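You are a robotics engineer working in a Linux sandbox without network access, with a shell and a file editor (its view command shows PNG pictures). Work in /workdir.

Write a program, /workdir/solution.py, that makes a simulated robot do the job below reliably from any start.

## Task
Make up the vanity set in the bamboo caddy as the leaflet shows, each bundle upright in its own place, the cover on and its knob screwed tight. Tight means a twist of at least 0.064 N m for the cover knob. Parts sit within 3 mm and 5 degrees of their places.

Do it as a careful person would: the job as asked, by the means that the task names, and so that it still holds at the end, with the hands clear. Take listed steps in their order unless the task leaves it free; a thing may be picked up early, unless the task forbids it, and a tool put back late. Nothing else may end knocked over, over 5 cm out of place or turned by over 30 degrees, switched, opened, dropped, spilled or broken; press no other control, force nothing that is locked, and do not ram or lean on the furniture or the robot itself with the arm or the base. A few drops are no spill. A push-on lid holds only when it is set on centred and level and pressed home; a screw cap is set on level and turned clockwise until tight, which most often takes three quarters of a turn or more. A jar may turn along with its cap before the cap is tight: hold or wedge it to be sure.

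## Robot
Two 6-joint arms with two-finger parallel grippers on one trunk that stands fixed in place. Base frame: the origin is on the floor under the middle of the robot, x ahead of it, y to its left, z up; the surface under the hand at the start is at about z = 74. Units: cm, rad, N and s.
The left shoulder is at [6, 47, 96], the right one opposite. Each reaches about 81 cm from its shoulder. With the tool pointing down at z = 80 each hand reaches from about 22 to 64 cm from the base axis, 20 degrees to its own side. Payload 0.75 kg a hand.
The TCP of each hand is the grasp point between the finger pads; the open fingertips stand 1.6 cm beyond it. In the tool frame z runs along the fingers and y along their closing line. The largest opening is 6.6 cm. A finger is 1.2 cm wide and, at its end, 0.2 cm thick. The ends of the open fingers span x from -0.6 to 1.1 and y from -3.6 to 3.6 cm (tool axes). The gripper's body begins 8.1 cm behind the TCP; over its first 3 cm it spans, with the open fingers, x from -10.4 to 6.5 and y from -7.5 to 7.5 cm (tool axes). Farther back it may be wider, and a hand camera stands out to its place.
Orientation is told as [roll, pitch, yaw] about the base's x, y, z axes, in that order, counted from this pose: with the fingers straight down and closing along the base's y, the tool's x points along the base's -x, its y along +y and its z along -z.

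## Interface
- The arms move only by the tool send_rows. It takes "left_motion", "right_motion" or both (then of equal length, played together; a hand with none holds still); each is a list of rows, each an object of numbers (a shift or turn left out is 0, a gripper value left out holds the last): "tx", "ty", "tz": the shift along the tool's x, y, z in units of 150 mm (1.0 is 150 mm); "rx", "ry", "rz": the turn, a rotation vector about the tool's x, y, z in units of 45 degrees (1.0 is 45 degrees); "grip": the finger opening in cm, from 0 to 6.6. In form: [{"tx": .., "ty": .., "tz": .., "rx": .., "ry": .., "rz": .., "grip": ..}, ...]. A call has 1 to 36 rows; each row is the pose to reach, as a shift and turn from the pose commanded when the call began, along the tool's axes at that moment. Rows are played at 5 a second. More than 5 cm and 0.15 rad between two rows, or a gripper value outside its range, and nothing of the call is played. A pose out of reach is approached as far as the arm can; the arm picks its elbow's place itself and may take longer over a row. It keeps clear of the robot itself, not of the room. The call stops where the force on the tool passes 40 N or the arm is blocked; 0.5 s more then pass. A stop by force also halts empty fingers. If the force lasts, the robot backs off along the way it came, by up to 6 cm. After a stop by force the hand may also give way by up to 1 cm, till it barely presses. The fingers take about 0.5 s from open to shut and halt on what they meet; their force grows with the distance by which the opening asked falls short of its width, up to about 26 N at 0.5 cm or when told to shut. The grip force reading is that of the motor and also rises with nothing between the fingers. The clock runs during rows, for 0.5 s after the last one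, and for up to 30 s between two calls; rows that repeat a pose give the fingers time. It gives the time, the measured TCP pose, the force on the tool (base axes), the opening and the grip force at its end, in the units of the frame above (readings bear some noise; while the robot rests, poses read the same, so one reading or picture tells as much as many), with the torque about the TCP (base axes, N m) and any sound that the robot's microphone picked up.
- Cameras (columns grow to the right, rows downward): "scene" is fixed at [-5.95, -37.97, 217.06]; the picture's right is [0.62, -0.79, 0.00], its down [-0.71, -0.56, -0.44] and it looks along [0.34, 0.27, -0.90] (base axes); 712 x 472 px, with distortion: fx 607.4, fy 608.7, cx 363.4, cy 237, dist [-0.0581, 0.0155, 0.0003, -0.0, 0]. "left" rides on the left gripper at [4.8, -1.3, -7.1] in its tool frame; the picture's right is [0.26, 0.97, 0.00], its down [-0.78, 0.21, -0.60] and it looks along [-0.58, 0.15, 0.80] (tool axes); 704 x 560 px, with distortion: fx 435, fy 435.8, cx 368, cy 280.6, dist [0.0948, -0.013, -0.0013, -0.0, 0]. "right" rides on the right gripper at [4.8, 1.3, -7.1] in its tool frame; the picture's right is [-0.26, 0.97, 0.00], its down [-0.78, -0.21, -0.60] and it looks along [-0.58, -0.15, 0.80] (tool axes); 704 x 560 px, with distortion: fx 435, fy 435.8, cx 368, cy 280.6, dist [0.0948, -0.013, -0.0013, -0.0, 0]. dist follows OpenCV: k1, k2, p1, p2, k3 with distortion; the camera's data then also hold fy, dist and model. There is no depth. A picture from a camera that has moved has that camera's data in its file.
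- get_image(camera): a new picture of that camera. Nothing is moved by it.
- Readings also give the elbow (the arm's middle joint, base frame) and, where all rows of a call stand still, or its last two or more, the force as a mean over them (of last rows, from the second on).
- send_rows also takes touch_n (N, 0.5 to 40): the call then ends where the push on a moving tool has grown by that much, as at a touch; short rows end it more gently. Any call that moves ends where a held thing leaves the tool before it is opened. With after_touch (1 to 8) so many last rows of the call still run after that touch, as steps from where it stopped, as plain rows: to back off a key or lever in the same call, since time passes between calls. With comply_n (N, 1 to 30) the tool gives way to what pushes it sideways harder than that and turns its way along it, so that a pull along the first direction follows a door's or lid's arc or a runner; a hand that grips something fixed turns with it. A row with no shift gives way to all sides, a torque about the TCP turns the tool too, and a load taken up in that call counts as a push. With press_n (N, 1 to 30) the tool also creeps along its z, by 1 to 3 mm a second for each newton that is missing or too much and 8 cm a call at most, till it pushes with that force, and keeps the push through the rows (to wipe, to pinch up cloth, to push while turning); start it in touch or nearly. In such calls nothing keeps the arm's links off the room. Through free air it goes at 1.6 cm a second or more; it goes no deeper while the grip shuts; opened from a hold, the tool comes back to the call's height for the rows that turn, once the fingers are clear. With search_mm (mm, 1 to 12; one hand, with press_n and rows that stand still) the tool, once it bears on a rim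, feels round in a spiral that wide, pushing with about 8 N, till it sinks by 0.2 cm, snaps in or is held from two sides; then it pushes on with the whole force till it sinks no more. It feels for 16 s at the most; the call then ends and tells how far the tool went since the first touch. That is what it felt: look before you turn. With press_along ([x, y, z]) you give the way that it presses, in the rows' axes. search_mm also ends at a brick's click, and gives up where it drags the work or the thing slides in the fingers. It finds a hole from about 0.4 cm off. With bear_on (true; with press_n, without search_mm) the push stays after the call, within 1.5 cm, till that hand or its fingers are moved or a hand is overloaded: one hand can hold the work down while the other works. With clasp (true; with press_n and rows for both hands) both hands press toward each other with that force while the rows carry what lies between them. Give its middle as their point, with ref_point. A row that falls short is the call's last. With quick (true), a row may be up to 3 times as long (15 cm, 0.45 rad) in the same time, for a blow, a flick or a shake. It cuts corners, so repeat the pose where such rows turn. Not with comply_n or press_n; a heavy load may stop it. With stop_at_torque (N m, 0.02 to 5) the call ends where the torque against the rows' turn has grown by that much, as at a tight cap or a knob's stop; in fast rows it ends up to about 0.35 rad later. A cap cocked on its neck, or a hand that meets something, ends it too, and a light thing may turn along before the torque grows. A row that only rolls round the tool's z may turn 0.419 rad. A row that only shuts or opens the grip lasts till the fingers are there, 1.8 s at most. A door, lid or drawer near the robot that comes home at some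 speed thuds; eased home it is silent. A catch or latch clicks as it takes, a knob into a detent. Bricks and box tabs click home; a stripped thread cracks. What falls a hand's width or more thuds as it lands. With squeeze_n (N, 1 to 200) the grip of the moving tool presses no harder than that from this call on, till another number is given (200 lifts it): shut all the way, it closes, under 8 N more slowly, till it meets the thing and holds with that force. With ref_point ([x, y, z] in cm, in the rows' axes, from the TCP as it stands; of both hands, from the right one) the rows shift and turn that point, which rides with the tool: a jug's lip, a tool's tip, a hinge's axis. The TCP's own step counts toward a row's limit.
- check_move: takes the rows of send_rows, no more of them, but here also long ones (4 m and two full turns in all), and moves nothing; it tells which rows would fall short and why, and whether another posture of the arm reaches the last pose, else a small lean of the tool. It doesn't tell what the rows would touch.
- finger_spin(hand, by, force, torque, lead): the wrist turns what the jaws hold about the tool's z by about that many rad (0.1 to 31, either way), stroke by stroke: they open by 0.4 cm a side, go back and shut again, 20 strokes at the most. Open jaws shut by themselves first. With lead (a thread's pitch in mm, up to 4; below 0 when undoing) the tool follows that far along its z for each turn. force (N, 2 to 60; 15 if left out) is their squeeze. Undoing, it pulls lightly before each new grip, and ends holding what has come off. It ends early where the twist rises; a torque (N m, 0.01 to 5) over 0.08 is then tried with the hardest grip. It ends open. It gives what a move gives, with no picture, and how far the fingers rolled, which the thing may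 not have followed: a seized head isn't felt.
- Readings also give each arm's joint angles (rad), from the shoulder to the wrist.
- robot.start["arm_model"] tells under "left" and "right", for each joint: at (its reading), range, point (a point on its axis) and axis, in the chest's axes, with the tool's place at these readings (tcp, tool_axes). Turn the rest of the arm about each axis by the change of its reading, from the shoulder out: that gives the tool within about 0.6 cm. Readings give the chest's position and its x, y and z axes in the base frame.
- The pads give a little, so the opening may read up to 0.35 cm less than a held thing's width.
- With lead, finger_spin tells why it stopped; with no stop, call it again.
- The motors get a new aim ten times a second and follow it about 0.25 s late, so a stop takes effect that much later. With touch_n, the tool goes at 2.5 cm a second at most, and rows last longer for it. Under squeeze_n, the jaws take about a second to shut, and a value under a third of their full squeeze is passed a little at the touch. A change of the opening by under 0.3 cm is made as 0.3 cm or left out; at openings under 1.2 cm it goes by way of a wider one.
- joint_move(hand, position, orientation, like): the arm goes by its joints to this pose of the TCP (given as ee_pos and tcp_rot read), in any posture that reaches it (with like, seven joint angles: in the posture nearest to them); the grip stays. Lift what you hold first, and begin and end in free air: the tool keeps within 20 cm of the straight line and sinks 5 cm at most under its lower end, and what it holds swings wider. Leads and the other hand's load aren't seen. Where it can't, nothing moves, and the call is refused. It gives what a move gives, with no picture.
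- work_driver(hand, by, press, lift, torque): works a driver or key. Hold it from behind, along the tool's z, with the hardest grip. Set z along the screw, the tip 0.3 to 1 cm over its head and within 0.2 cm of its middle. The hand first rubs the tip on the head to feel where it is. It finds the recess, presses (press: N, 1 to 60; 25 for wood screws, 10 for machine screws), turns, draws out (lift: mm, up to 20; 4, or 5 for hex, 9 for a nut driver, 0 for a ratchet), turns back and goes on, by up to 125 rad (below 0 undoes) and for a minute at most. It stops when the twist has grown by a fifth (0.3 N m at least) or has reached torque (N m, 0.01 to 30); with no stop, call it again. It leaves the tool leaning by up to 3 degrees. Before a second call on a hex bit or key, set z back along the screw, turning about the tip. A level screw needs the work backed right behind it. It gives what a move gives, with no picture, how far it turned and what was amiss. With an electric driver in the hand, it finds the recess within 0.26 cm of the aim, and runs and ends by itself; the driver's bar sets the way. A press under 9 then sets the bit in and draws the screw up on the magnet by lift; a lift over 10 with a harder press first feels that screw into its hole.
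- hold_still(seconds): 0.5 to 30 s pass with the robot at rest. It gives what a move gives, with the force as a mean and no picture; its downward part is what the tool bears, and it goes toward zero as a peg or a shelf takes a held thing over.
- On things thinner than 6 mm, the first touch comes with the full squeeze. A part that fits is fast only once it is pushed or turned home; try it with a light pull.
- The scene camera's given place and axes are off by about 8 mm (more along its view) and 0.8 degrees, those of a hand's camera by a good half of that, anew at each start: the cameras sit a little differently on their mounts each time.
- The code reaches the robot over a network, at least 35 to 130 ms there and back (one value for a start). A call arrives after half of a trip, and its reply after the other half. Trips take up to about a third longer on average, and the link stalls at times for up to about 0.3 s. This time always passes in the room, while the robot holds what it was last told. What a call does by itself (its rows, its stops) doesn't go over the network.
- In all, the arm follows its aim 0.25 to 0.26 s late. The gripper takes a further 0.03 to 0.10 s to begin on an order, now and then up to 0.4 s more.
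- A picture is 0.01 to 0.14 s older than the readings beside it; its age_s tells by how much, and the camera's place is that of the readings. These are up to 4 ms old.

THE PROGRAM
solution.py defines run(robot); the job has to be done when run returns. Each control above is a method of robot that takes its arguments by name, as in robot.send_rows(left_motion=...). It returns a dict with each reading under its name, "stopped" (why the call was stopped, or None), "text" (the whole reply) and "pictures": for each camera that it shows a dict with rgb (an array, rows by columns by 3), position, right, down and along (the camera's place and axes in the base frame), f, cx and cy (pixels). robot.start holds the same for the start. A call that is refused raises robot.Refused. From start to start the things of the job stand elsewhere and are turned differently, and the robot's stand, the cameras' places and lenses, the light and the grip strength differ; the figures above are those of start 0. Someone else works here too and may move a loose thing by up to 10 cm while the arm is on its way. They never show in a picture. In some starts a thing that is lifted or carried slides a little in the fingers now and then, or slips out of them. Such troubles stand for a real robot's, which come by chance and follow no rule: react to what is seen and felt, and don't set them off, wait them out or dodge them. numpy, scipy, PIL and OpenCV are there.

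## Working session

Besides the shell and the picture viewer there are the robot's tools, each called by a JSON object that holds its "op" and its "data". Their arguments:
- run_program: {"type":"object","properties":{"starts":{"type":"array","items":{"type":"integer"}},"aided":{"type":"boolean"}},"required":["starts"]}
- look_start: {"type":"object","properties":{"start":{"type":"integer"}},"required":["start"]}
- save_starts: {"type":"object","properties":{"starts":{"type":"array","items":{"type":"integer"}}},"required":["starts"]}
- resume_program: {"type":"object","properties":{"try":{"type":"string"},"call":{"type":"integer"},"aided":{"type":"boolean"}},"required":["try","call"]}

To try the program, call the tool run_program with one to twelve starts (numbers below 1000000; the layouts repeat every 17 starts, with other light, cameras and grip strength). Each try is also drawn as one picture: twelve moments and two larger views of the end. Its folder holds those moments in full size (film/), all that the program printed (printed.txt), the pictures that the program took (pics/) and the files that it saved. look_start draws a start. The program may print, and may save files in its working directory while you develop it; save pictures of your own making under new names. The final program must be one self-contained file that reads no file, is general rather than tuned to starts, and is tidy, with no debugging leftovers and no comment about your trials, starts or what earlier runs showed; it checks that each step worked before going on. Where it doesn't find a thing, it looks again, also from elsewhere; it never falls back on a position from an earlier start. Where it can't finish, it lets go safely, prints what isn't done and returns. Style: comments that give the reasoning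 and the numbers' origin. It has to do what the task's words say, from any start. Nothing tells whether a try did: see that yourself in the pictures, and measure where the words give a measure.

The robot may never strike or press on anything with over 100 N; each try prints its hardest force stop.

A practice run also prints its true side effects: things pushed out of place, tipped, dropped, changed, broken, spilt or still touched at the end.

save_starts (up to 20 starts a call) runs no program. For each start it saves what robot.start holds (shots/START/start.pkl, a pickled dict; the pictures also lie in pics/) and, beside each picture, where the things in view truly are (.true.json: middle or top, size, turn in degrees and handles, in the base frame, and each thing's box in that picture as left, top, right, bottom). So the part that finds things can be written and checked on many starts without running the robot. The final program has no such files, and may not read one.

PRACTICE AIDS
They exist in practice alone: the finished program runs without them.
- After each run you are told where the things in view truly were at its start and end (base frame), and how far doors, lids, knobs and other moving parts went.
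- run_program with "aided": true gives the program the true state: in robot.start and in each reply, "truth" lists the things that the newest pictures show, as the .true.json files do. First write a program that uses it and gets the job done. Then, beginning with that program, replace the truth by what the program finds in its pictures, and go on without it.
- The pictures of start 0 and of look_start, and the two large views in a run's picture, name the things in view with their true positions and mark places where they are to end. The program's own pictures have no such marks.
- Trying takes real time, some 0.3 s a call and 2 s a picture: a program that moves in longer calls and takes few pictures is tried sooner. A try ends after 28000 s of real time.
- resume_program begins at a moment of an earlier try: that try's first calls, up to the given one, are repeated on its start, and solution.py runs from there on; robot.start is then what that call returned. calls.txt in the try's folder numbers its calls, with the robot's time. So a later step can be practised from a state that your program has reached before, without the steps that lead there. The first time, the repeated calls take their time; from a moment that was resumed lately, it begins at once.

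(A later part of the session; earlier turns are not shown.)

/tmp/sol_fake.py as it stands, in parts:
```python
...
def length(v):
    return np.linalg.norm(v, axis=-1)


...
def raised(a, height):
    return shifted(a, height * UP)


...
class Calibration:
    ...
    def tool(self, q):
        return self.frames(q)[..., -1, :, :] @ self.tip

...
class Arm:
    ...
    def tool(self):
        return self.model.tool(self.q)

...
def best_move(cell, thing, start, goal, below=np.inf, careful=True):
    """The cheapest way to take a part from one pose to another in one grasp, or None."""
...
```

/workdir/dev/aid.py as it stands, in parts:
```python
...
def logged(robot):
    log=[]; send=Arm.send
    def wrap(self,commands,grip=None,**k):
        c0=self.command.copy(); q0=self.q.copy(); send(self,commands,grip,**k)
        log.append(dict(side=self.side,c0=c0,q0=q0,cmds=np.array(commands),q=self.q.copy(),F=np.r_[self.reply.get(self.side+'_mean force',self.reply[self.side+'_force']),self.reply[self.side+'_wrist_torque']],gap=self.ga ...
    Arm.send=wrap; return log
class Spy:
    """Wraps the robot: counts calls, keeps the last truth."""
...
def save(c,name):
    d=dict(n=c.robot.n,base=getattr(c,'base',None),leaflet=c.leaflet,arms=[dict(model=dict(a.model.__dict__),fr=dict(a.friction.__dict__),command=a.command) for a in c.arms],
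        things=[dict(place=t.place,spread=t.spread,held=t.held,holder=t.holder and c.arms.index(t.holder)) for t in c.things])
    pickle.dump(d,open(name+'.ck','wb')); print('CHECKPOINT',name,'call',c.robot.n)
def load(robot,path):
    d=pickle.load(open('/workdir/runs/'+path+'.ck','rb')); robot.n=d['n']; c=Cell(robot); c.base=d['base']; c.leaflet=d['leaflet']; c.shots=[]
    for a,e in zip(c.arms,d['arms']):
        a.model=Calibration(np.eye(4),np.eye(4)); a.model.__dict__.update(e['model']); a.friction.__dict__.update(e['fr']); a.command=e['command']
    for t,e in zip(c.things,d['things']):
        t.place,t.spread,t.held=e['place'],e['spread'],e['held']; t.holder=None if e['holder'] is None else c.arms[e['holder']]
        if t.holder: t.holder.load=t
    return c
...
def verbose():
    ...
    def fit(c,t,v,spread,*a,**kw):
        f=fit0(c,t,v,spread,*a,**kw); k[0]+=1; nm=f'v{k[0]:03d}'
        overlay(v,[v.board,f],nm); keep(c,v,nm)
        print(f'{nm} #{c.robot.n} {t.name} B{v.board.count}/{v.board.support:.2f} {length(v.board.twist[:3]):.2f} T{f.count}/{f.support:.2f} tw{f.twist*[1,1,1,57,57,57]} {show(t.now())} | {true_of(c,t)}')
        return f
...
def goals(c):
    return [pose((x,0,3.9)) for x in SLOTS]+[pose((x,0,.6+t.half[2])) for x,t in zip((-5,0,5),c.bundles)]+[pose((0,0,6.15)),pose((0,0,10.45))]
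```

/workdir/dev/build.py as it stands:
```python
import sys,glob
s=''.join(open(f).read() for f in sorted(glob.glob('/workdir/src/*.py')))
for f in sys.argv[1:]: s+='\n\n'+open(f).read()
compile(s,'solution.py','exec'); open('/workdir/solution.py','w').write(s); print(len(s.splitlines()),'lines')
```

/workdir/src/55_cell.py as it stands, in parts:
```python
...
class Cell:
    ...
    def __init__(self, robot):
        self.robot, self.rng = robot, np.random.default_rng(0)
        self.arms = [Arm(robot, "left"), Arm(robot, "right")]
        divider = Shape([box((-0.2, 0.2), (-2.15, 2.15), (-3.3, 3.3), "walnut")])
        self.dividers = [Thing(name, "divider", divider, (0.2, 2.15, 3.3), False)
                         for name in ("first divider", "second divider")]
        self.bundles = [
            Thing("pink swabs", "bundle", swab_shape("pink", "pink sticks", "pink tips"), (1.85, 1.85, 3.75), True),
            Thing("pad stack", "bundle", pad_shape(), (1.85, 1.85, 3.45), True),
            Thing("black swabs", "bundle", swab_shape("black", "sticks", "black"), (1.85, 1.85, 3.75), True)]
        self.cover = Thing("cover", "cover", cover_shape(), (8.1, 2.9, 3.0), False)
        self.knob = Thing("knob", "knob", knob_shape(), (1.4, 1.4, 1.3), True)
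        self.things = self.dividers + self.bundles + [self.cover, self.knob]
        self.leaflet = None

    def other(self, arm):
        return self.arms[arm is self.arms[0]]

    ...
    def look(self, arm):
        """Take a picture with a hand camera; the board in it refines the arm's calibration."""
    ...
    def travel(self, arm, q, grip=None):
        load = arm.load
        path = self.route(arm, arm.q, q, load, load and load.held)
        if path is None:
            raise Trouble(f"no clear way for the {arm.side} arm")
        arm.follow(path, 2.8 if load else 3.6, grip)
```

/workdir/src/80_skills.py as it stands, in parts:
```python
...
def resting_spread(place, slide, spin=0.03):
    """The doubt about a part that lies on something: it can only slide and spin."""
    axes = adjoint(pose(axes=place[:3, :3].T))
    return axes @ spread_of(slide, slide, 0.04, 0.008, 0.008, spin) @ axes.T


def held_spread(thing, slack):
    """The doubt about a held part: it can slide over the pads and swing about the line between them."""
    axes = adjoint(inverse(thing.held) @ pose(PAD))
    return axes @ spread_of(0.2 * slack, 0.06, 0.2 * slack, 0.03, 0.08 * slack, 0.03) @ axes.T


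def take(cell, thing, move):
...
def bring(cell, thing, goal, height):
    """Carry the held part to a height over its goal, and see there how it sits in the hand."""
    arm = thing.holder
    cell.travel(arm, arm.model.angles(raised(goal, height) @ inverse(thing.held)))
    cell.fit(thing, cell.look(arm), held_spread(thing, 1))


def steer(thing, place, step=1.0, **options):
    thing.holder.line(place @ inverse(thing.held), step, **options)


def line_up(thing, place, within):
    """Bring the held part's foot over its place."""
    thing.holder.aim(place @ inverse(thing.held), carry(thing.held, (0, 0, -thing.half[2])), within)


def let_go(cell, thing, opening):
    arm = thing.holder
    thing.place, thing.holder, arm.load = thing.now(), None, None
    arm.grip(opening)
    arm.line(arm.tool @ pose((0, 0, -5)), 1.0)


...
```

{"op": "run_program", "data": {"starts": [3], "aided": true}}

```text
start 3: the program ran to its end; ended at 117 s after 58 calls; force stops 0; side effects: none; picture: runs/008_start3/film.png
truly, at the start (base frame, cm): divider middle [49.2, -13.7, 78.5], turned -87.0 degrees; divider middle [49.6, -19.7, 78.5], turned -87.0 degrees; pink swab bundle middle [30.6, 12.2, 78.6], turned 175.0 degrees; blue banded pad stack middle [57.4, 17.7, 78.3], turned 51.0 degrees; black swab bundle middle [46.4, 17.7, 78.6], turned -122.0 degrees; clear cover middle [53.9, 1.6, 78.3], turned -87.0 degrees; cover knob middle [31.9, -15.0, 76.2], turned 95.0 degrees; bamboo caddy middle [43.4, 1.0, 76.9], turned -87.0 degrees; vanity set kitting board middle [44.4, 1.0, 75.2], turned -87.0 degrees
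truly, at the end (base frame, cm): divider middle [43.2, 3.5, 78.8], turned -87.0 degrees; divider middle [49.6, -19.7, 78.5], turned -87.0 degrees; pink swab bundle middle [30.6, 12.2, 78.6], turned 175.0 degrees; blue banded pad stack middle [57.4, 17.7, 78.3], turned 51.0 degrees; black swab bundle middle [46.4, 17.7, 78.6], turned -122.0 degrees; clear cover middle [53.9, 1.6, 78.3], turned -87.0 degrees; cover knob middle [31.9, -15.0, 76.2], turned 95.0 degrees; bamboo caddy middle [43.4, 1.0, 76.9], turned -87.0 degrees; vanity set kitting board middle [44.4, 1.0, 75.2], turned -87.0 degrees; vanity set leaflet middle [76.2, 1.3, 87.3], turned -75.0 degrees
 -0.08  2.06 -2.86  0.59] [-2.27  0.43  9.  ] tilt(-3.2,-2.4) yaw 0.5 | true [-2.38  0.43  9.  ] tilt 4 yaw 0
     #41 r n12 lag[ -4  24 -10  -1   8  -3] F[ 5.  5. -2.] gap 4.21 gf 14.9 [-2.15 -0.55  7.77] tilt(-0.5,-11.3) yaw -0.1
     #42 r n3 lag[-2 -1  7 -1 -1  3] F[-2. -3. -0.] gap 4.21 gf 14.6 [-2.41 -0.65  7.94] tilt(-0.1,-11.3) yaw 0.1
     #43 r n3 lag[ 4 -2  6 -4  5  1] F[-3. -3. -0.] gap 4.21 gf 14.3 [-2.37 -0.57  8.02] tilt(-0.3,-11.4) yaw 0.4
     #44 r n3 lag[ 4 -3  2 -4  4 -7] F[-3. -4. -0.] gap 4.21 gf 14.3 [-2.63 -0.41  8.3 ] tilt(0.3,-11.7) yaw 0.2
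     #45 r n3 lag[ 3 -4  4  1  6 -9] F[-2. -2.  1.] gap 4.21 gf 14.6 [-2.47 -0.52  8.18] tilt(0.1,-11.2) yaw 0.1
v005 #46 first divider B500/0.81 0.08 T107/0.54 tw[-0.    0.03 -0.05 -0.61  0.04 -0.17] [-2.47 -0.47  8.17] tilt(0.1,-10.6) yaw -0.1 | true [-2.53 -0.47  8.3 ] tilt 11 yaw 0
     #47 r n6 lag[ -3   1 -17  -3  11  -3] F[1. 1. 2.] gap 4.21 gf 14.8 [-2.56 -0.35  7.22] tilt(-0.0,-11.4) yaw -0.3
     #48 r n4 lag[-7 25 -9 -7  0  2] F[ 5.  5. -1.] gap 4.21 gf 14.8 [-2.37 -0.62  6.98] tilt(-0.0,-11.6) yaw -0.5
v006 #49 first divider B500/0.84 0.05 T106/0.52 tw[ 0.01  0.01 -0.02 -0.05 -0.03 -0.05] [-2.37 -0.62  6.97] tilt(-0.1,-11.5) yaw -0.5 | true [-2.44 -0.67  7.1 ] tilt 12 yaw 0
     #50 r n13 lag[ 2 -3 -1 -6  6  5] F[-4. -5.  1.] gap 4.21 gf 15.0 [-2.46 -0.15  6.94] tilt(-0.0,-0.1) yaw -0.2
v007 #51 first divider B500/0.71 0.09 T105/0.55 tw[-0.01  0.   -0.02  0.3   0.17  0.02] [-2.47 -0.11  6.91] tilt(0.1,-0.4) yaw -0.2 | true [-2.51 -0.07  7.  ] tilt 0 yaw 0
     #52 r n7 lag[ 4  2 -5 -4  7  5] F[-5. -4.  0.] gap 4.21 gf 14.7 [-2.56  0.03  6.05] tilt(0.0,0.1) yaw -0.1
v008 #53 first divider B500/0.72 0.05 T97/0.55 tw[ 0.01 -0.   -0.01  0.11 -0.17 -0.02] [-2.55  0.03  6.04] tilt(-0.2,-0.0) yaw -0.1 | true [-2.6   0.04  6.2 ] tilt 1 yaw 0
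     #54 r n8 lag[  3   0 -15  -1  15   6] F[-1. -2.  1.] gap 4.21 gf 14.6 [-2.53 -0.03  3.87] tilt(0.0,0.3) yaw -0.2
v009 #55 first divider B500/0.71 0.04 T58/0.53 tw[-0.01  0.01 -0.    0.04 -0.23  0.13] [-2.53 -0.01  3.87] tilt(-0.2,0.3) yaw -0.1 | true [-2.51 -0.07  4.  ] tilt 1 yaw 0
     #56 r n3 lag[ 3  0 -9  5  6 -1] F[1. 2. 1.] gap 5.82 gf 0.1 [-2.81 -0.02  6.03]
     #57 r n11 lag[  5  28 -17  -2  10   4] F[ 6.  5. -1.] gap 5.82 gf 0.0 [-0.97 -0.04 10.48]
v010 #58 first divider B500/0.73 0.04 T46/0.43 tw[ 0.05 -0.04 -0.01  0.02  0.01  0.13] [-2.48 -0.05  3.86] tilt(-0.2,0.3) yaw 0.1 | true [-2.51 -0.07  3.9 ] tilt 0 yaw 0
CHECKPOINT d1 call 58
```

```bash
cd /workdir && cut -c1-200 runs/008_start3/printed.txt | sed -n '1,50p' && cat > dev/sh.py <<'EOF'
import sys,cv2,numpy as np,glob
d=sys.argv[1]; names=sys.argv[2:]; ims=[]
for n in names:
    for f in sorted(glob.glob(f'/workdir/runs/{d}*/{n}*')): ims.append(cv2.imread(f))
cols=2 if len(ims)<=4 else 3 if len(ims)<=9 else 4
s=min(1,1500/cols/ims[0].shape[1]); ims=[cv2.resize(i,None,fx=s,fy=s,interpolation=cv2.INTER_AREA) for i in ims]
h=max(i.shape[0] for i in ims); w=max(i.shape[1] for i in ims); W=np.zeros((h*((len(ims)+cols-1)//cols),w*cols,3),np.uint8)
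for k,i in enumerate(ims): W[k//cols*h:k//cols*h+i.shape[0],k%cols*w:k%cols*w+i.shape[1]]=i
cv2.imwrite('/tmp/s.png',W)
EOF
python3 dev/sh.py 008 v002 v003 v005 v009
```

```text
left 0 board 500 0.82 [ 0.14  0.54  0.32  3.6   2.05 -3.85] fingers (241, np.float64(0.97), array([-0.1 , -0.23, -0.36,  0.26, -0.1 ,  0.7 ])) lag [-13.98  14.79  -4.19  -0.93   4.28 -10.5 ]
left 1 board 500 0.84 [ 0.24  0.02  0.07 -0.03 -0.29  0.03] fingers (241, np.float64(0.89), array([0.  , 0.  , 0.  , 0.08, 0.02, 0.06])) lag [-4.31  6.17 -5.24 -0.13  2.12 -4.12]
left 2 board 500 0.93 [ 0.02 -0.07 -0.07 -0.08 -0.   -0.09] fingers (264, np.float64(0.95), array([ 0.  , -0.  , -0.  ,  0.02,  0.02,  0.05])) lag [  4.6   33.45 -58.28   1.81  21.63  10.57]
left 3 board 500 0.93 [ 0.04 -0.03 -0.01  0.13 -0.02  0.02] fingers (241, np.float64(0.96), array([ 0.  ,  0.  , -0.  ,  0.03, -0.02,  0.03])) lag [ -0.5  -31.03  50.63   2.47 -17.44  -8.98]
left 4 board 500 0.83 [-0.04  0.06 -0.04  0.14  0.1   0.12] fingers (265, np.float64(0.88), array([ 0.  , -0.  , -0.  , -0.01,  0.03,  0.01])) lag [-3.53 -8.4   5.66 -3.76 -5.27 -0.83]
left 5 board 500 0.79 [-0.04 -0.04 -0.06 -0.06  0.05  0.01] fingers None lag [ 2.17  6.88  1.49  3.59  2.21 -7.93]
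[[-0.3   0.24 -0.04 -0.   -0.01  0.  ]
 [ 0.01 -0.   -0.01 -0.05  0.02 -0.03]
 [ 0.05  0.    0.01 -0.   -0.   -0.  ]
 [ 0.2  -0.27  0.28  0.    0.01 -0.01]]
[[6.31 8.74 2.63 0.03 0.04 0.18]
 [0.18 0.06 0.04 0.02 0.02 0.05]
 [0.3  0.28 0.64 0.02 0.02 0.04]
 [0.14 0.08 0.06 0.01 0.01 0.  ]]
[[ 3.5   6.57 -1.2   1.82  5.64 -4.43]
 [ 3.33 11.08  6.04  0.67  1.52  3.62]]
right 0 board 500 0.82 [ 0.57 -0.48 -0.29 -2.56 -1.3  -1.65] fingers (243, np.float64(0.98), array([-0.51,  0.36, -0.04, -0.19,  0.09, -0.29])) lag [ 27.89  16.53  -2.55 -16.58  -2.99  16.88]
right 1 board 500 0.84 [-0.23  0.13  0.23  0.53  0.43 -0.14] fingers (243, np.float64(0.95), array([ 0.  , -0.  ,  0.  , -0.02,  0.02, -0.07])) lag [-0.94  5.55 -4.24 -5.46  9.42 11.43]
right 2 board 500 0.83 [-0.06  0.2   0.13  0.08 -0.07  0.09] fingers (264, np.float64(0.91), array([ 0.  ,  0.  ,  0.  ,  0.03,  0.04, -0.01])) lag [-2.83  1.87 -5.01  4.96 -4.01 -4.21]
right 3 board 500 0.75 [ 0.08  0.06 -0.06 -0.01 -0.01 -0.08] fingers (243, np.float64(0.87), array([ 0.  , -0.  ,  0.  , -0.01,  0.01, -0.02])) lag [-2.64 -2.89 -0.28 -1.09 10.84  3.35]
right 4 board 500 0.85 [-0.03 -0.03 -0.02 -0.11  0.08  0.09] fingers (264, np.float64(0.96), array([ 0.  ,  0.01, -0.  ,  0.06,  0.06,  0.01])) lag [ 0.09 -5.37  3.89 -3.85 -2.57 -1.15]
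right 5 board 500 0.84 [-0.02 -0.06  0.   -0.03  0.05  0.03] fingers None lag [ 3.47  4.2   0.88  9.43 -4.97  3.19]
[[ 0.06 -0.62  0.03 -0.    0.   -0.  ]
 [ 0.    0.   -0.   -0.   -0.03 -0.05]
 [ 0.01  0.02  0.03  0.   -0.   -0.  ]
 [-0.53 -0.45 -0.18 -0.   -0.    0.  ]]
[[7.33 8.23 2.99 0.04 0.03 0.18]
 [0.18 0.07 0.04 0.02 0.02 0.05]
 [0.34 0.36 0.63 0.02 0.02 0.04]
 [0.17 0.1  0.07 0.01 0.02 0.  ]]
[[ 3.15  5.27  1.07  1.82  2.09  3.72]
 [ 3.48 11.7   6.21  1.86  1.58  3.45]]
CHECKPOINT cal call 29
right 1.097853445245143 [[-0.94  0.   -0.34  0.6 ]
 [ 0.    1.    0.    0.  ]
 [ 0.34  0.   -0.94  2.73]
 [ 0.    0.    0.    1.  ]]
     #30 r n22 lag[-2 -8 11  8  3 -7] F[-4. -3.  1.] gap 5.80 gf 0.1 [17.19  4.69 12.01]
v001 #31 first divider B500/0.79 0.05 T46/0.41 tw[-0.06 -0.02 -0.    0.   -0.    1.41] [14.94  4.98  3.6 ] tilt(-0.0,-0.0) yaw 1.4 | true [14.98  5.02  3.6 ] tilt 0 yaw 0
     #32 r n6 lag[-2 -8 -3  9 -1  3] F[0. 0. 2.] gap 5.80 gf 0.1 [16.41  5.15  9.96]
v002 #33 first divider B468/0.90 0.06 T73/0.40 tw[-0.18  0.14 -0.   -0.09 -0.67 -1.33] [14.76  5.11  3.6 ] tilt(-0.6,0.1) yaw 0.1 | true [14.98  5.02  3.6 ] tilt 0 yaw 0
     #34 r n9 lag[ -4  -5   2  10   9 -10] F[-4. -2.  1.] gap 5.80 gf 0.1 [14.78  5.23  5.74]
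     #35 r n3 lag[ 1 -5  1 10  9 -3] F[-2. -2.  0.] gap 4.21 gf 14.5 [14.54  5.1   5.77]
     #36 r n2 lag[ 1 -5  1 10  9 -3] F[-2. -2.  0.] gap 4.21 gf 14.7 [14.54  5.1   5.77]
     #37 r n7 lag[  1  26   5  12   0 -13] F[ 1. -0. -3.] gap 4.21 gf 14.4 [14.55  4.91  6.1 ] tilt(-0.8,0.5) yaw 0.2
v003 #38 first divider B500/0.89 0.07 T116/0.47 tw[ 0.14 -0.04  0.05 -1.36  0.4  -0.09] [14.69  4.86  6.17] tilt(-0.4,1.9) yaw 0.1 | true [14.78  5.03  6.2 ] tilt 4 yaw 1
CHECKPOINT took call 38
     #39 r n14 lag[ -4   7 -18   0  20  -3] F[-4. -5. -0.] gap 4.21 gf 14.8 [-2.45  0.29  9.08] tilt(-0.3,-0.4) yaw -0.2
v004 #40 first divider B500/0.81 0.06 T105/0.49 tw[ 0.2   0.12 -0.08  2.06 -2.86  0.59] [-2.27  0.43  9.  ] tilt(-3.2,-2.4) yaw 0.5 | true [-2.38  0.43  9.  ] tilt 4 yaw 0
     #41 r n12 lag[ -4  24 -10  -1   8  -3] F[ 5.  5. -2.] gap 4.21 gf 14.9 [-2.15 -0.55  7.77] tilt(-0.5,-11.3) yaw -0.1
```

View /tmp/s.png

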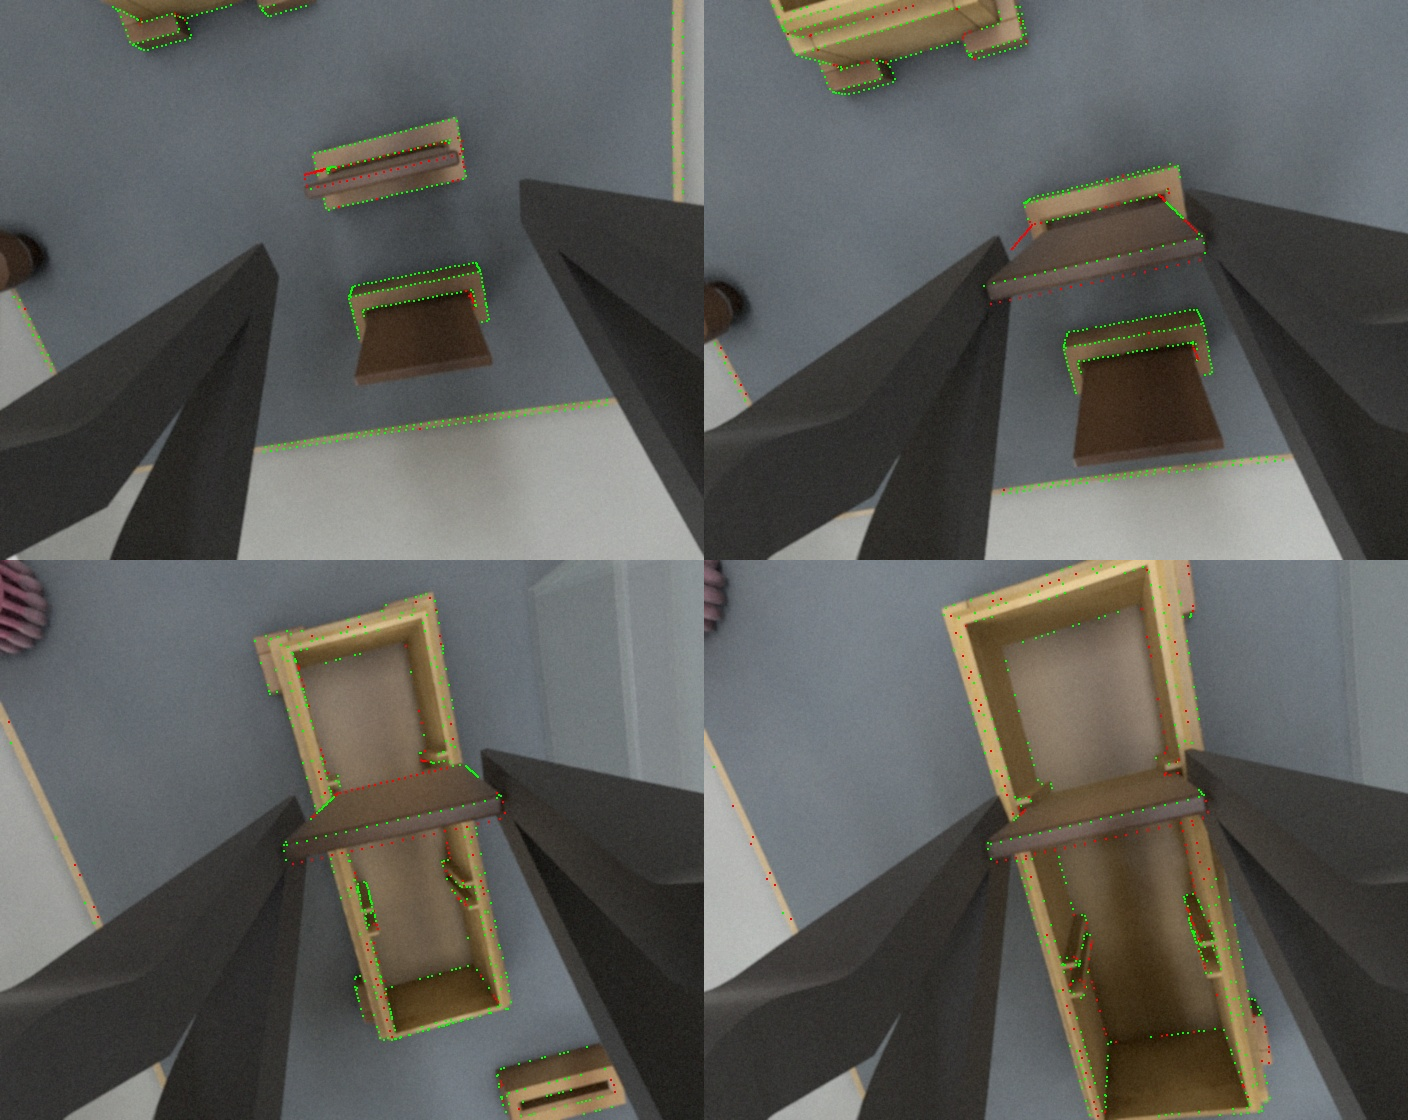

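```bash
cd /workdir && ls runs/008_start3/pics | head -60 | tr '\n' ' ' && python3 - <<'EOF'
import pickle,cv2,numpy as np
S=pickle.load(open('/workdir/runs/008_start3/shots.pkl','rb'))
d={s['tag']:s for s in S}
def crop(t,x0,y0,w,h,k):
    im=d[t]['rgb'][y0:y0+h,x0:x0+w].astype(float); im=255*(im/im.max())**.7
    return cv2.resize(im.astype(np.uint8),None,fx=k,fy=k,interpolation=cv2.INTER_CUBIC)
W=np.vstack([np.hstack([crop('v003',270,170,250,140,3),crop('v005',270,180,250,140,3)]),np.hstack([crop('v002',270,110,250,140,3),crop('v002',290,260,250,140,3)])])
cv2.imwrite('/tmp/s.png',W[...,::-1])
EOF
```

```text
000_left.json 000_left.png 000_right.json 000_right.png 000_scene.json 000_scene.png 005_left.json 005_left.png 008_left.json 008_left.png 010_left.json 010_left.png 013_left.json 013_left.png 015_left.json 015_left.png 018_left.json 018_left.png 023_right.json 023_right.png 026_right.json 026_right.png 028_right.json 028_right.png 031_right.json 031_right.png 033_right.json 033_right.png 036_right.json 036_right.png 040_right.json 040_right.png 043_right.json 043_right.png 049_right.json 049_right.png 052_right.json 052_right.png 059_right.json 059_right.png 063_right.json 063_right.png 065_right.json 065_right.png 068_right.json 068_right.png 070_right.json 070_right.png 074_right.json 074_right.png 
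```

View /tmp/s.png

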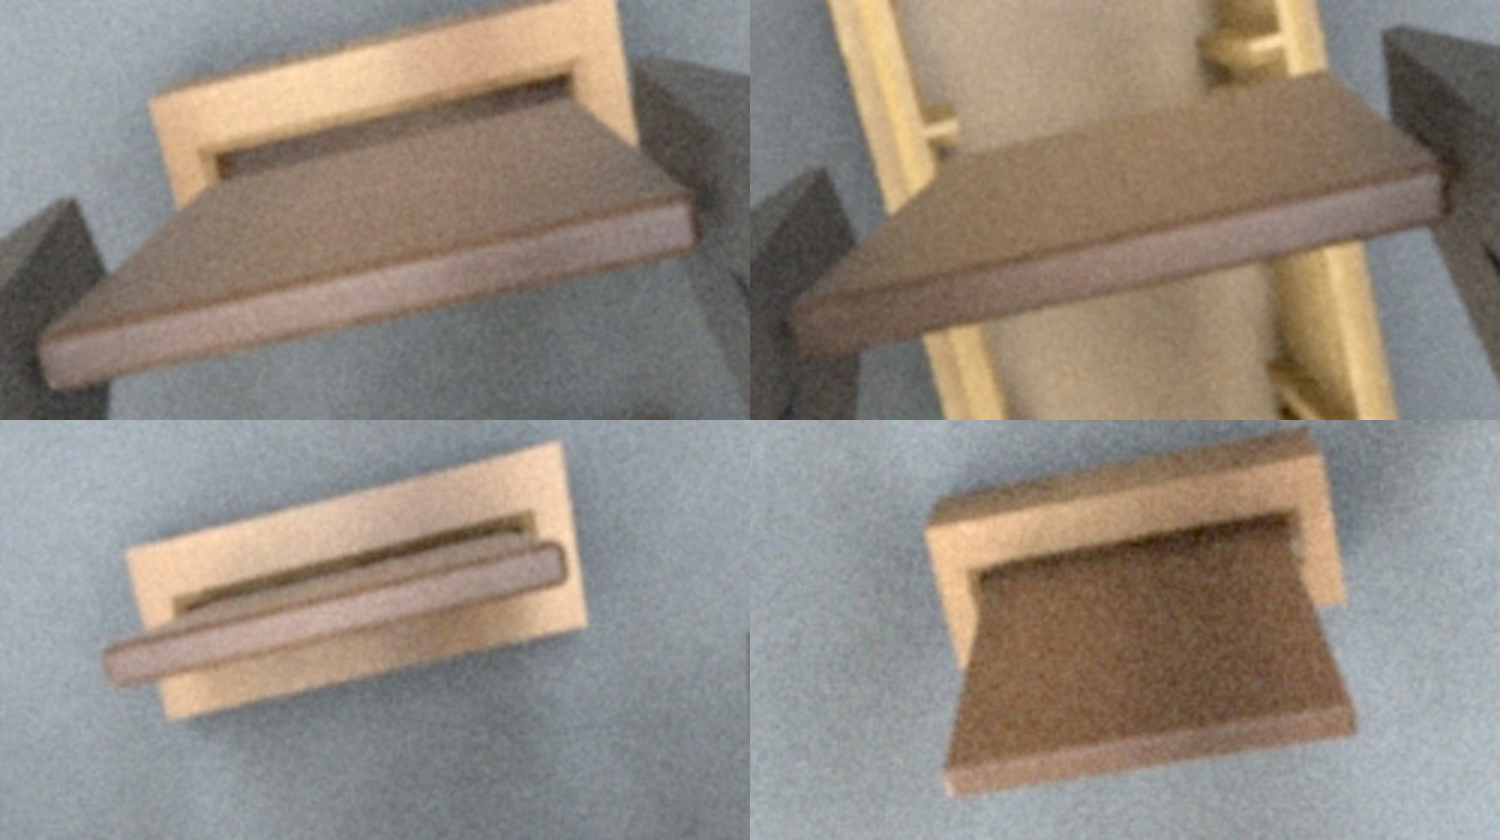

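```bash
cd /workdir && sed -i 's/divider = Shape(\[box((-0.2, 0.2), (-2.15, 2.15)/divider = Shape([box((-0.17, 0.17), (-2.14, 2.14)/' src/55_cell.py && cat >> src/80_skills.py <<'EOF'


def seat_cover(cell, thing, goal):
    arm = thing.holder
    bring(cell, thing, goal, 6.3)
    line_up(thing, raised(goal, 5.6), 0.15)
    steer(thing, raised(goal, 1.6), 0.8)
    cell.fit(thing, cell.look(arm), held_spread(thing, 0.4))
    line_up(thing, raised(goal, 1.3), 0.08)
    cell.fit(thing, cell.look(arm), held_spread(thing, 0.4))
    steer(thing, raised(goal, -0.1), 0.4, free=False)
    cell.fit(thing, cell.look(arm), held_spread(thing, 0.4))
EOF
cat > dev/e3.py <<'EOF'
def run(robot):
    robot=Spy(robot); c=load(robot,'008_start3/d1'); verbose(); log=logged(robot.r if False else Spy)
    try:
        G=goals(c)
        for k in range(1,6):
            t=c.things[k]; g=G[k]
            m=best_move(c,t,t.place,g); print(t.name,m.arm.side,m.cost,m.grasp.tool[:3,2:].T)
            o=c.other(m.arm)
            if length(o.q-o.park)>.2: c.travel(o,o.park)
            take(c,t,m); save(c,f'took{k}')
            {'divider':insert_divider,'bundle':insert_bundle,'cover':seat_cover}[t.kind](c,t,m.goal); save(c,f'in{k}')
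            let_go(c,t,m.grasp.opening); c.fit(t,c.look(m.arm),resting_spread(t.place,.2)); save(c,f'done{k}')
    finally: pickle.dump(c.shots,open('shots.pkl','wb')); pickle.dump(log,open('log.pkl','wb'))
EOF
python3 dev/build.py dev/aid.py dev/e3.py; tail -3 runs/008_start3/calls.txt | cut -c1-200
```

```text
1392 lines
56 114.2 s send_rows
57 116.9 s send_rows
58 117.0 s get_image
```

{"op": "resume_program", "data": {"try": "008_start3", "call": 58, "aided": true}}

```text
start 3: the program ran to its end; ended at 338 s after 138 calls; force stops 0; side effects: none; picture: runs/009_start3/film.png
truly, at the start (base frame, cm): divider middle [49.2, -13.7, 78.5], turned -87.0 degrees; divider middle [49.6, -19.7, 78.5], turned -87.0 degrees; pink swab bundle middle [30.6, 12.2, 78.6], turned 175.0 degrees; blue banded pad stack middle [57.4, 17.7, 78.3], turned 51.0 degrees; black swab bundle middle [46.4, 17.7, 78.6], turned -122.0 degrees; clear cover middle [53.9, 1.6, 78.3], turned -87.0 degrees; cover knob middle [31.9, -15.0, 76.2], turned 95.0 degrees; bamboo caddy middle [43.4, 1.0, 76.9], turned -87.0 degrees; vanity set kitting board middle [44.4, 1.0, 75.2], turned -87.0 degrees
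truly, at the end (base frame, cm): divider middle [43.4, 3.5, 78.8], turned -87.0 degrees; divider middle [43.6, -1.5, 78.8], turned -87.0 degrees; pink swab bundle middle [43.2, 5.9, 79.2], turned 66.0 degrees; blue banded pad stack middle [43.5, 1.1, 78.9], turned -11.0 degrees; black swab bundle middle [43.8, -3.8, 79.2], turned 86.0 degrees; clear cover middle [43.5, 0.6, 81.9], turned -87.0 degrees; cover knob middle [31.9, -15.0, 76.2], turned 95.0 degrees; bamboo caddy middle [43.5, 1.0, 76.9], turned -87.0 degrees; vanity set kitting board middle [44.4, 1.0, 75.2], turned -87.0 degrees; vanity set leaflet middle [76.2, 1.3, 87.3], turned -75.0 degrees
0.75  4.62]
     #178 l n2 lag[  6  33 -38   6  25  -7] F[ 1.  0. -2.] gap 5.75 gf 14.6 [-0.44 10.75  4.62]
     #179 l n7 lag[ 4 36 -7  2 10  1] F[ 2. -1. -3.] gap 5.75 gf 14.9 [-0.48 10.42  5.89] tilt(0.5,0.1) yaw -0.8
v037 #180 cover B500/0.81 0.05 T280/0.64 tw[-0.32 -0.1  -0.03 -0.13  0.    0.17] [-0.16 10.53  5.86] tilt(0.5,-0.0) yaw -0.6 | true [-0.14 10.62  5.9 ] tilt 1 yaw 0
CHECKPOINT took5 call 180
     #181 l n15 lag[ 3 -4 -6  6  1  1] F[-0.  0. -0.] gap 5.75 gf 14.6 [-0.05 -0.23 12.55] tilt(-0.1,-0.4) yaw -0.1
v038 #182 cover B500/0.84 0.02 T242/0.69 tw[-0.04 -0.   -0.37  0.09 -0.59 -0.06] [-0.01 -0.23 12.17] tilt(0.5,-0.3) yaw -0.1 | true [-0.01 -0.1  12.2 ] tilt 1 yaw 0
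     #183 l n3 lag[ -8  -4 -10  16   5 -16] F[ 1. -1.  0.] gap 5.75 gf 14.7 [-0.08 -0.04 11.72] tilt(0.4,-0.3) yaw -0.0
     #184 l n10 lag[ -5   0 -21  16  14 -18] F[ 0. -0. -0.] gap 5.75 gf 14.8 [-0.02  0.16  7.82] tilt(0.2,0.0) yaw 0.0
v039 #185 cover B434/0.75 0.05 T218/0.65 tw[ 0.04  0.    0.   -0.08  0.23 -0.09] [-0.05  0.15  7.82] tilt(-0.0,-0.0) yaw -0.1 | true [0.01 0.2  7.8 ] tilt 0 yaw 0
     #186 l n3 lag[ 6 -5 -8  9  3 -9] F[ 0. -0. -0.] gap 5.75 gf 15.2 [-0.11  0.11  7.5 ] tilt(-0.2,-0.1) yaw 0.1
     #187 l n3 lag[ 7  0 -6  8 12  0] F[-3.  4. -1.] gap 5.75 gf 14.7 [-0.12  0.04  7.32] tilt(0.2,0.2) yaw -0.1
     #188 l n3 lag[ 6 26 -9  5  7 -2] F[ 4. -3. -3.] gap 5.75 gf 14.9 [-0.07 -0.06  7.32] tilt(0.0,0.2) yaw 0.2
     #189 l n3 lag[ 4 26  2  5  8 -2] F[ 2.  0. -3.] gap 5.75 gf 14.9 [-0.03 -0.22  7.3 ] tilt(0.1,0.4) yaw -0.0
     #190 l n3 lag[-5 24  3  3  3 -2] F[ 0. -1. -3.] gap 5.75 gf 15.0 [ 0.04 -0.1   7.44] tilt(-0.1,0.1) yaw 0.1
v040 #191 cover B413/0.68 0.05 T218/0.39 tw[ 0.05 -0.14 -0.19 -2.17 -1.65 -0.88] [-0.03  0.04  7.25] tilt(1.5,-2.1) yaw -0.8 | true [ 0.1  -0.01  7.4 ] tilt 0 yaw 1
     #192 l n9 lag[ -8 -15  -7   8   4 -11] F[-2.  0.  6.] gap 5.75 gf 15.3 [0.27 0.02 6.83] tilt(-0.6,-0.7) yaw -0.1
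v041 #193 cover B361/0.72 0.03 T181/0.55 tw[ 0.05 -0.02  0.01 -0.67 -2.17  0.31] [0.22 0.05 6.83] tilt(1.5,-1.4) yaw 0.2 | true [ 0.4  -0.02  7.  ] tilt 2 yaw 1
CHECKPOINT in5 call 193
     #194 l n3 lag[-3 -2 -5  4  5 -6] F[-2.  1.  0.] gap 6.60 gf 0.0 [-0.43 -0.05  7.7 ]
     #195 l n10 lag[ -5  24 -16   4   5  -7] F[ 3. -3. -1.] gap 6.60 gf 0.1 [-2.89  0.26 12.28]
v042 #196 cover B500/0.72 0.04 T325/0.60 tw[ 0.21  0.01 -0.17  0.36 -0.91 -0.06] [-0.01  0.04  6.69] tilt(2.5,-1.0) yaw 0.2 | true [0.4  0.08 6.6 ] tilt 3 yaw 0
CHECKPOINT done5 call 196
```

```bash
cd /workdir && grep -v '^     #' runs/009_start3/printed.txt | cut -c1-200 | head -70; python3 dev/sh.py 009 v035 v037 v040 v042
```

```text
second divider right 0.5743833197906694 [[-0.17  0.   -0.98]
 [ 0.48  0.    2.23]]
v001 #60 second divider B303/0.88 0.05 T113/0.70 tw[ 0.04 -0.   -0.01 -0.02  0.15  0.03] [21.04  5.    3.59] tilt(0.1,0.0) yaw 0.0 | true [21.    5.11  3.6 ] tilt 0 yaw 0
v002 #62 second divider B254/0.82 0.06 T112/0.71 tw[-0.01  0.01 -0.02  0.08 -0.2  -0.02] [21.03  5.    3.58] tilt(-0.1,-0.1) yaw 0.0 | true [21.    5.11  3.6 ] tilt 0 yaw 0
v003 #69 second divider B294/0.73 0.09 T118/0.73 tw[-0.15 -0.03 -0.15 -2.7   4.09 -0.63] [20.75  5.06  6.46] tilt(4.3,2.7) yaw -0.5 | true [20.91  5.31  6.6 ] tilt 1 yaw 1
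CHECKPOINT took1 call 69
v004 #71 second divider B500/0.72 0.04 T117/0.79 tw[ 0.25  0.09 -0.03  1.82 -3.93  1.07] [2.76 0.25 8.75] tilt(-4.4,-2.3) yaw 0.9 | true [2.72 0.26 8.9 ] tilt 5 yaw 1
v005 #73 second divider B500/0.75 0.04 T116/0.80 tw[-0.    0.01  0.01 -0.24 -0.01 -0.11] [ 2.52 -0.4   8.23] tilt(0.2,-11.3) yaw -0.2 | true [ 2.48 -0.43  8.3 ] tilt 12 yaw 0
v006 #76 second divider B500/0.80 0.06 T116/0.86 tw[-0.   -0.    0.01  0.22 -0.02 -0.12] [ 2.6  -0.73  7.24] tilt(0.1,-11.7) yaw -0.2 | true [ 2.57 -0.74  7.4 ] tilt 12 yaw 0
v007 #78 second divider B500/0.71 0.04 T114/0.79 tw[-0.   -0.    0.    0.2   0.04  0.28] [ 2.6  -0.09  6.95] tilt(-0.1,-0.5) yaw -0.1 | true [ 2.5  -0.13  7.1 ] tilt 0 yaw 0
v008 #80 second divider B500/0.76 0.11 T105/0.76 tw[ 0.    0.    0.01 -0.03 -0.26 -0.04] [2.43 0.13 6.22] tilt(-0.4,-0.2) yaw 0.0 | true [2.41 0.07 6.3 ] tilt 1 yaw 0
v009 #82 second divider B500/0.62 0.07 T85/0.61 tw[ 0.03 -0.01 -0.   -0.12 -1.13 -0.  ] [2.48 0.05 3.92] tilt(-1.2,-0.1) yaw 0.1 | true [2.41 0.07 4.1 ] tilt 2 yaw 0
CHECKPOINT in1 call 82
v010 #85 second divider B500/0.71 0.09 T82/0.74 tw[ 0.05  0.   -0.01  0.1   0.26 -0.01] [2.53 0.05 3.92] tilt(-0.9,-0.2) yaw 0.1 | true [2.51 0.17 3.9 ] tilt 0 yaw 0
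CHECKPOINT done1 call 85
pink swabs left 0.03150351851740289 [[ 0.    0.   -1.  ]
 [ 0.35  0.    2.55]]
v011 #88 pink swabs B102/0.98 0.05 T425/0.47 tw[ 0.04 -0.03 -0.01 -0.01 -0.09  1.55] [-11.87 -12.24   3.7 ] tilt(-0.0,0.1) yaw -81.4 | true [-11.85 -12.2    3.7 ] tilt 0 yaw 262
v012 #90 pink swabs B93/0.96 0.04 T404/0.48 tw[-0.    0.08  0.03  0.03 -0.05  1.1 ] [-11.82 -12.24   3.7 ] tilt(-0.0,0.1) yaw -80.3 | true [-11.85 -12.2    3.7 ] tilt 0 yaw 262
v013 #95 pink swabs B87/1.00 0.07 T328/0.37 tw[-0.05  0.05  0.09  0.31 -0.59  0.08] [-11.93 -12.15   6.65] tilt(-0.6,0.7) yaw -80.0 | true [-11.85 -12.2    6.7 ] tilt 0 yaw 262
CHECKPOINT took2 call 95
v014 #98 pink swabs B346/0.68 0.05 T357/0.39 tw[-0.01  0.   -0.06 -0.46  0.73 -0.3 ] [-5.03 -0.24 12.18] tilt(-0.8,0.2) yaw -15.5 | true [-5.01 -0.14 12.2 ] tilt 1 yaw 152
v015 #101 pink swabs B322/0.67 0.10 T357/0.45 tw[-0.    0.   -0.03 -0.16  0.3   0.16] [-4.97  0.14  8.51] tilt(-0.6,-0.2) yaw -14.8 | true [-4.9   0.16  8.6 ] tilt 0 yaw 152
v016 #105 pink swabs B214/0.76 0.02 T208/0.35 tw[ 0.02  0.01  0.03  0.19 -0.84 -0.52] [-4.97  0.18  4.87] tilt(0.8,-0.3) yaw -15.3 | true [-4.99  0.26  4.9 ] tilt 0 yaw 152
v017 #111 pink swabs B220/0.76 0.08 T196/0.40 tw[-0.01 -0.01  0.03 -0.3   0.2  -0.36] [-4.95  0.07  4.42] tilt(-0.4,-0.3) yaw -15.3 | true [-4.9   0.06  4.4 ] tilt 1 yaw 153
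CHECKPOINT in2 call 111
v018 #114 pink swabs B429/0.67 0.07 T311/0.37 tw[-0.1   0.05  0.01  0.07  0.01 -0.86] [-4.87 -0.    4.42] tilt(-0.4,-0.2) yaw -16.2 | true [-4.9   0.06  4.3 ] tilt 0 yaw 153
CHECKPOINT done2 call 114
pad stack left 0.5111004213885315 [[-0.17  0.   -0.98]
 [-0.21 -0.    2.3 ]]
v019 #116 pad stack B103/1.00 0.12 T240/0.81 tw[-0.05  0.04 -0.02 -0.05  0.1   0.04] [-15.88  14.88   3.39] tilt(-0.0,-0.1) yaw 63.0 | true [-15.94  14.85   3.4 ] tilt 0 yaw 138
v020 #118 pad stack B86/0.98 0.05 T204/0.78 tw[-0.01 -0.04 -0.05  0.03 -0.04  1.31] [-15.89  14.89   3.37] tilt(-0.0,-0.1) yaw 64.3 | true [-15.94  14.85   3.4 ] tilt 0 yaw 138
v021 #124 pad stack B72/0.97 0.04 T205/0.61 tw[ 0.1  -0.01 -0.05 -0.21  0.19  0.54] [-15.8  15.1   6. ] tilt(-0.1,-0.7) yaw 64.7 | true [-15.83  15.05   6.  ] tilt 0 yaw 138
CHECKPOINT took3 call 124
v022 #126 pad stack B383/0.84 0.02 T217/0.69 tw[-0.    0.   -0.02  0.01 -0.08  0.58] [-0.14  0.42 12.95] tilt(-0.1,-1.2) yaw 0.8 | true [-0.17  0.51 13.  ] tilt 1 yaw 75
v023 #130 pad stack B465/0.84 0.06 T204/0.72 tw[ 0.02 -0.    0.01 -0.11 -0.47  0.37] [-0.13  0.02  8.48] tilt(0.4,-0.3) yaw 0.8 | true [-0.09  0.11  8.6 ] tilt 0 yaw 75
v024 #133 pad stack B446/0.87 0.04 T81/0.75 tw[-0.09  0.01 -0.03  0.42  1.65  0.43] [ 0.06 -0.02  4.16] tilt(-1.3,0.4) yaw 0.4 | true [0.01 0.1  4.3 ] tilt 0 yaw 74
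v025 #140 pad stack B452/0.87 0.03 T81/0.68 tw[ 0.    0.   -0.17  0.08  0.33  0.38] [0.02 0.04 3.95] tilt(-0.4,-0.1) yaw 0.3 | true [0.01 0.1  4.1 ] tilt 1 yaw 76
CHECKPOINT in3 call 140
v026 #143 pad stack B500/0.85 0.04 T115/0.77 tw[ 0.14 -0.03 -0.01  0.01 -0.04  1.1 ] [-0.12  0.06  3.93] tilt(-0.4,-0.1) yaw 1.4 | true [-0.09  0.11  4.  ] tilt 0 yaw 76
CHECKPOINT done3 call 143
black swabs left 0.9971450886056101 [[-0.34  0.   -0.94]
 [-0.06 -0.    2.62]]
v027 #145 black swabs B182/0.78 0.02 T390/0.55 tw[-0.03 -0.01 -0.   -0.09 -0.03  0.3 ] [-16.55   3.88   3.7 ] tilt(0.0,0.1) yaw -34.7 | true [-16.52   3.87   3.7 ] tilt 0 yaw -35
v028 #147 black swabs B160/0.69 0.06 T412/0.55 tw[ 0.    0.01  0.02  0.08 -0.13  0.44] [-16.55   3.9    3.71] tilt(-0.1,0.1) yaw -34.3 | true [-16.52   3.87   3.7 ] tilt 0 yaw -35
v029 #153 black swabs B72/0.79 0.04 T356/0.38 tw[-0.01 -0.01  0.12 -0.74 -0.39  0.52] [-16.5    4.1    6.68] tilt(0.1,0.9) yaw -33.6 | true [-16.5    4.17   6.7 ] tilt 1 yaw -35
CHECKPOINT took4 call 153
v030 #156 black swabs B240/0.85 0.03 T349/0.40 tw[-0.02  0.03 -0.03 -0.38 -0.06 -0.01] [ 4.86  0.27 12.  ] tilt(0.9,-0.5) yaw 0.2 | true [ 4.82  0.35 12.  ] tilt 1 yaw 173
v031 #160 black swabs B222/0.77 0.02 T340/0.35 tw[-0.    0.   -0.01  0.08 -0.15  0.05] [ 5.06 -0.07  8.95] tilt(-0.1,-0.0) yaw -0.0 | true [5.01 0.04 9.  ] tilt 1 yaw 173
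v032 #164 black swabs B134/0.84 0.09 T174/0.35 tw[-0.07 -0.04  0.03 -0.71  1.45 -0.35] [4.99 0.18 5.  ] tilt(-1.5,-0.9) yaw -0.2 | true [4.92 0.24 5.1 ] tilt 1 yaw 173
v033 #167 black swabs B194/0.89 0.05 T161/0.39 tw[-0.04 -0.04 -0.06 -0.7   0.06 -0.52] [4.99 0.18 4.36] tilt(-0.1,-0.7) yaw -0.3 | true [4.81 0.15 4.4 ] tilt 1 yaw 173
CHECKPOINT in4 call 167
v034 #170 black swabs B500/0.88 0.04 T173/0.40 tw[ 0.15  0.13 -0.01 -0.01 -0.04  0.11] [4.84 0.05 4.34] tilt(-0.1,-0.7) yaw -0.2 | true [4.81 0.15 4.3 ] tilt 0 yaw 173
CHECKPOINT done4 call 170
cover left 1.7413172146538225 [[-0.5   0.   -0.87]
 [ 0.1  -0.    1.87]]
v035 #172 cover B500/0.88 0.03 T425/0.79 tw[ 0.52  0.04  0.03 -0.    0.01  0.01] [-0.56 10.48  3.03] tilt(-0.0,0.0) yaw 0.0 | true [-0.05 10.52  3.  ] tilt 0 yaw 0
v036 #174 cover B500/0.87 0.02 T287/0.66 tw[ 0.03 -0.07 -0.02  0.34 -0.22 -0.16] [-0.59 10.55  3.01] tilt(0.2,0.3) yaw -0.2 | true [-0.05 10.52  3.  ] tilt 0 yaw 0
v037 #180 cover B500/0.81 0.05 T280/0.64 tw[-0.32 -0.1  -0.03 -0.13  0.    0.17] [-0.16 10.53  5.86] tilt(0.5,-0.0) yaw -0.6 | true [-0.14 10.62  5.9 ] tilt 1 yaw 0
CHECKPOINT took5 call 180
v038 #182 cover B500/0.84 0.02 T242/0.69 tw[-0.04 -0.   -0.37  0.09 -0.59 -0.06] [-0.01 -0.23 12.17] tilt(0.5,-0.3) yaw -0.1 | true [-0.01 -0.1  12.2 ] tilt 1 yaw 0
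v039 #185 cover B434/0.75 0.05 T218/0.65 tw[ 0.04  0.    0.   -0.08  0.23 -0.09] [-0.05  0.15  7.82] tilt(-0.0,-0.0) yaw -0.1 | true [0.01 0.2  7.8 ] tilt 0 yaw 0
v040 #191 cover B413/0.68 0.05 T218/0.39 tw[ 0.05 -0.14 -0.19 -2.17 -1.65 -0.88] [-0.03  0.04  7.25] tilt(1.5,-2.1) yaw -0.8 | true [ 0.1  -0.01  7.4 ] tilt 0 yaw 1
v041 #193 cover B361/0.72 0.03 T181/0.55 tw[ 0.05 -0.02  0.01 -0.67 -2.17  0.31] [0.22 0.05 6.83] tilt(1.5,-1.4) yaw 0.2 | true [ 0.4  -0.02  7.  ] tilt 2 yaw 1
CHECKPOINT in5 call 193
v042 #196 cover B500/0.72 0.04 T325/0.60 tw[ 0.21  0.01 -0.17  0.36 -0.91 -0.06] [-0.01  0.04  6.69] tilt(2.5,-1.0) yaw 0.2 | true [0.4  0.08 6.6 ] tilt 3 yaw 0
CHECKPOINT done5 call 196
```

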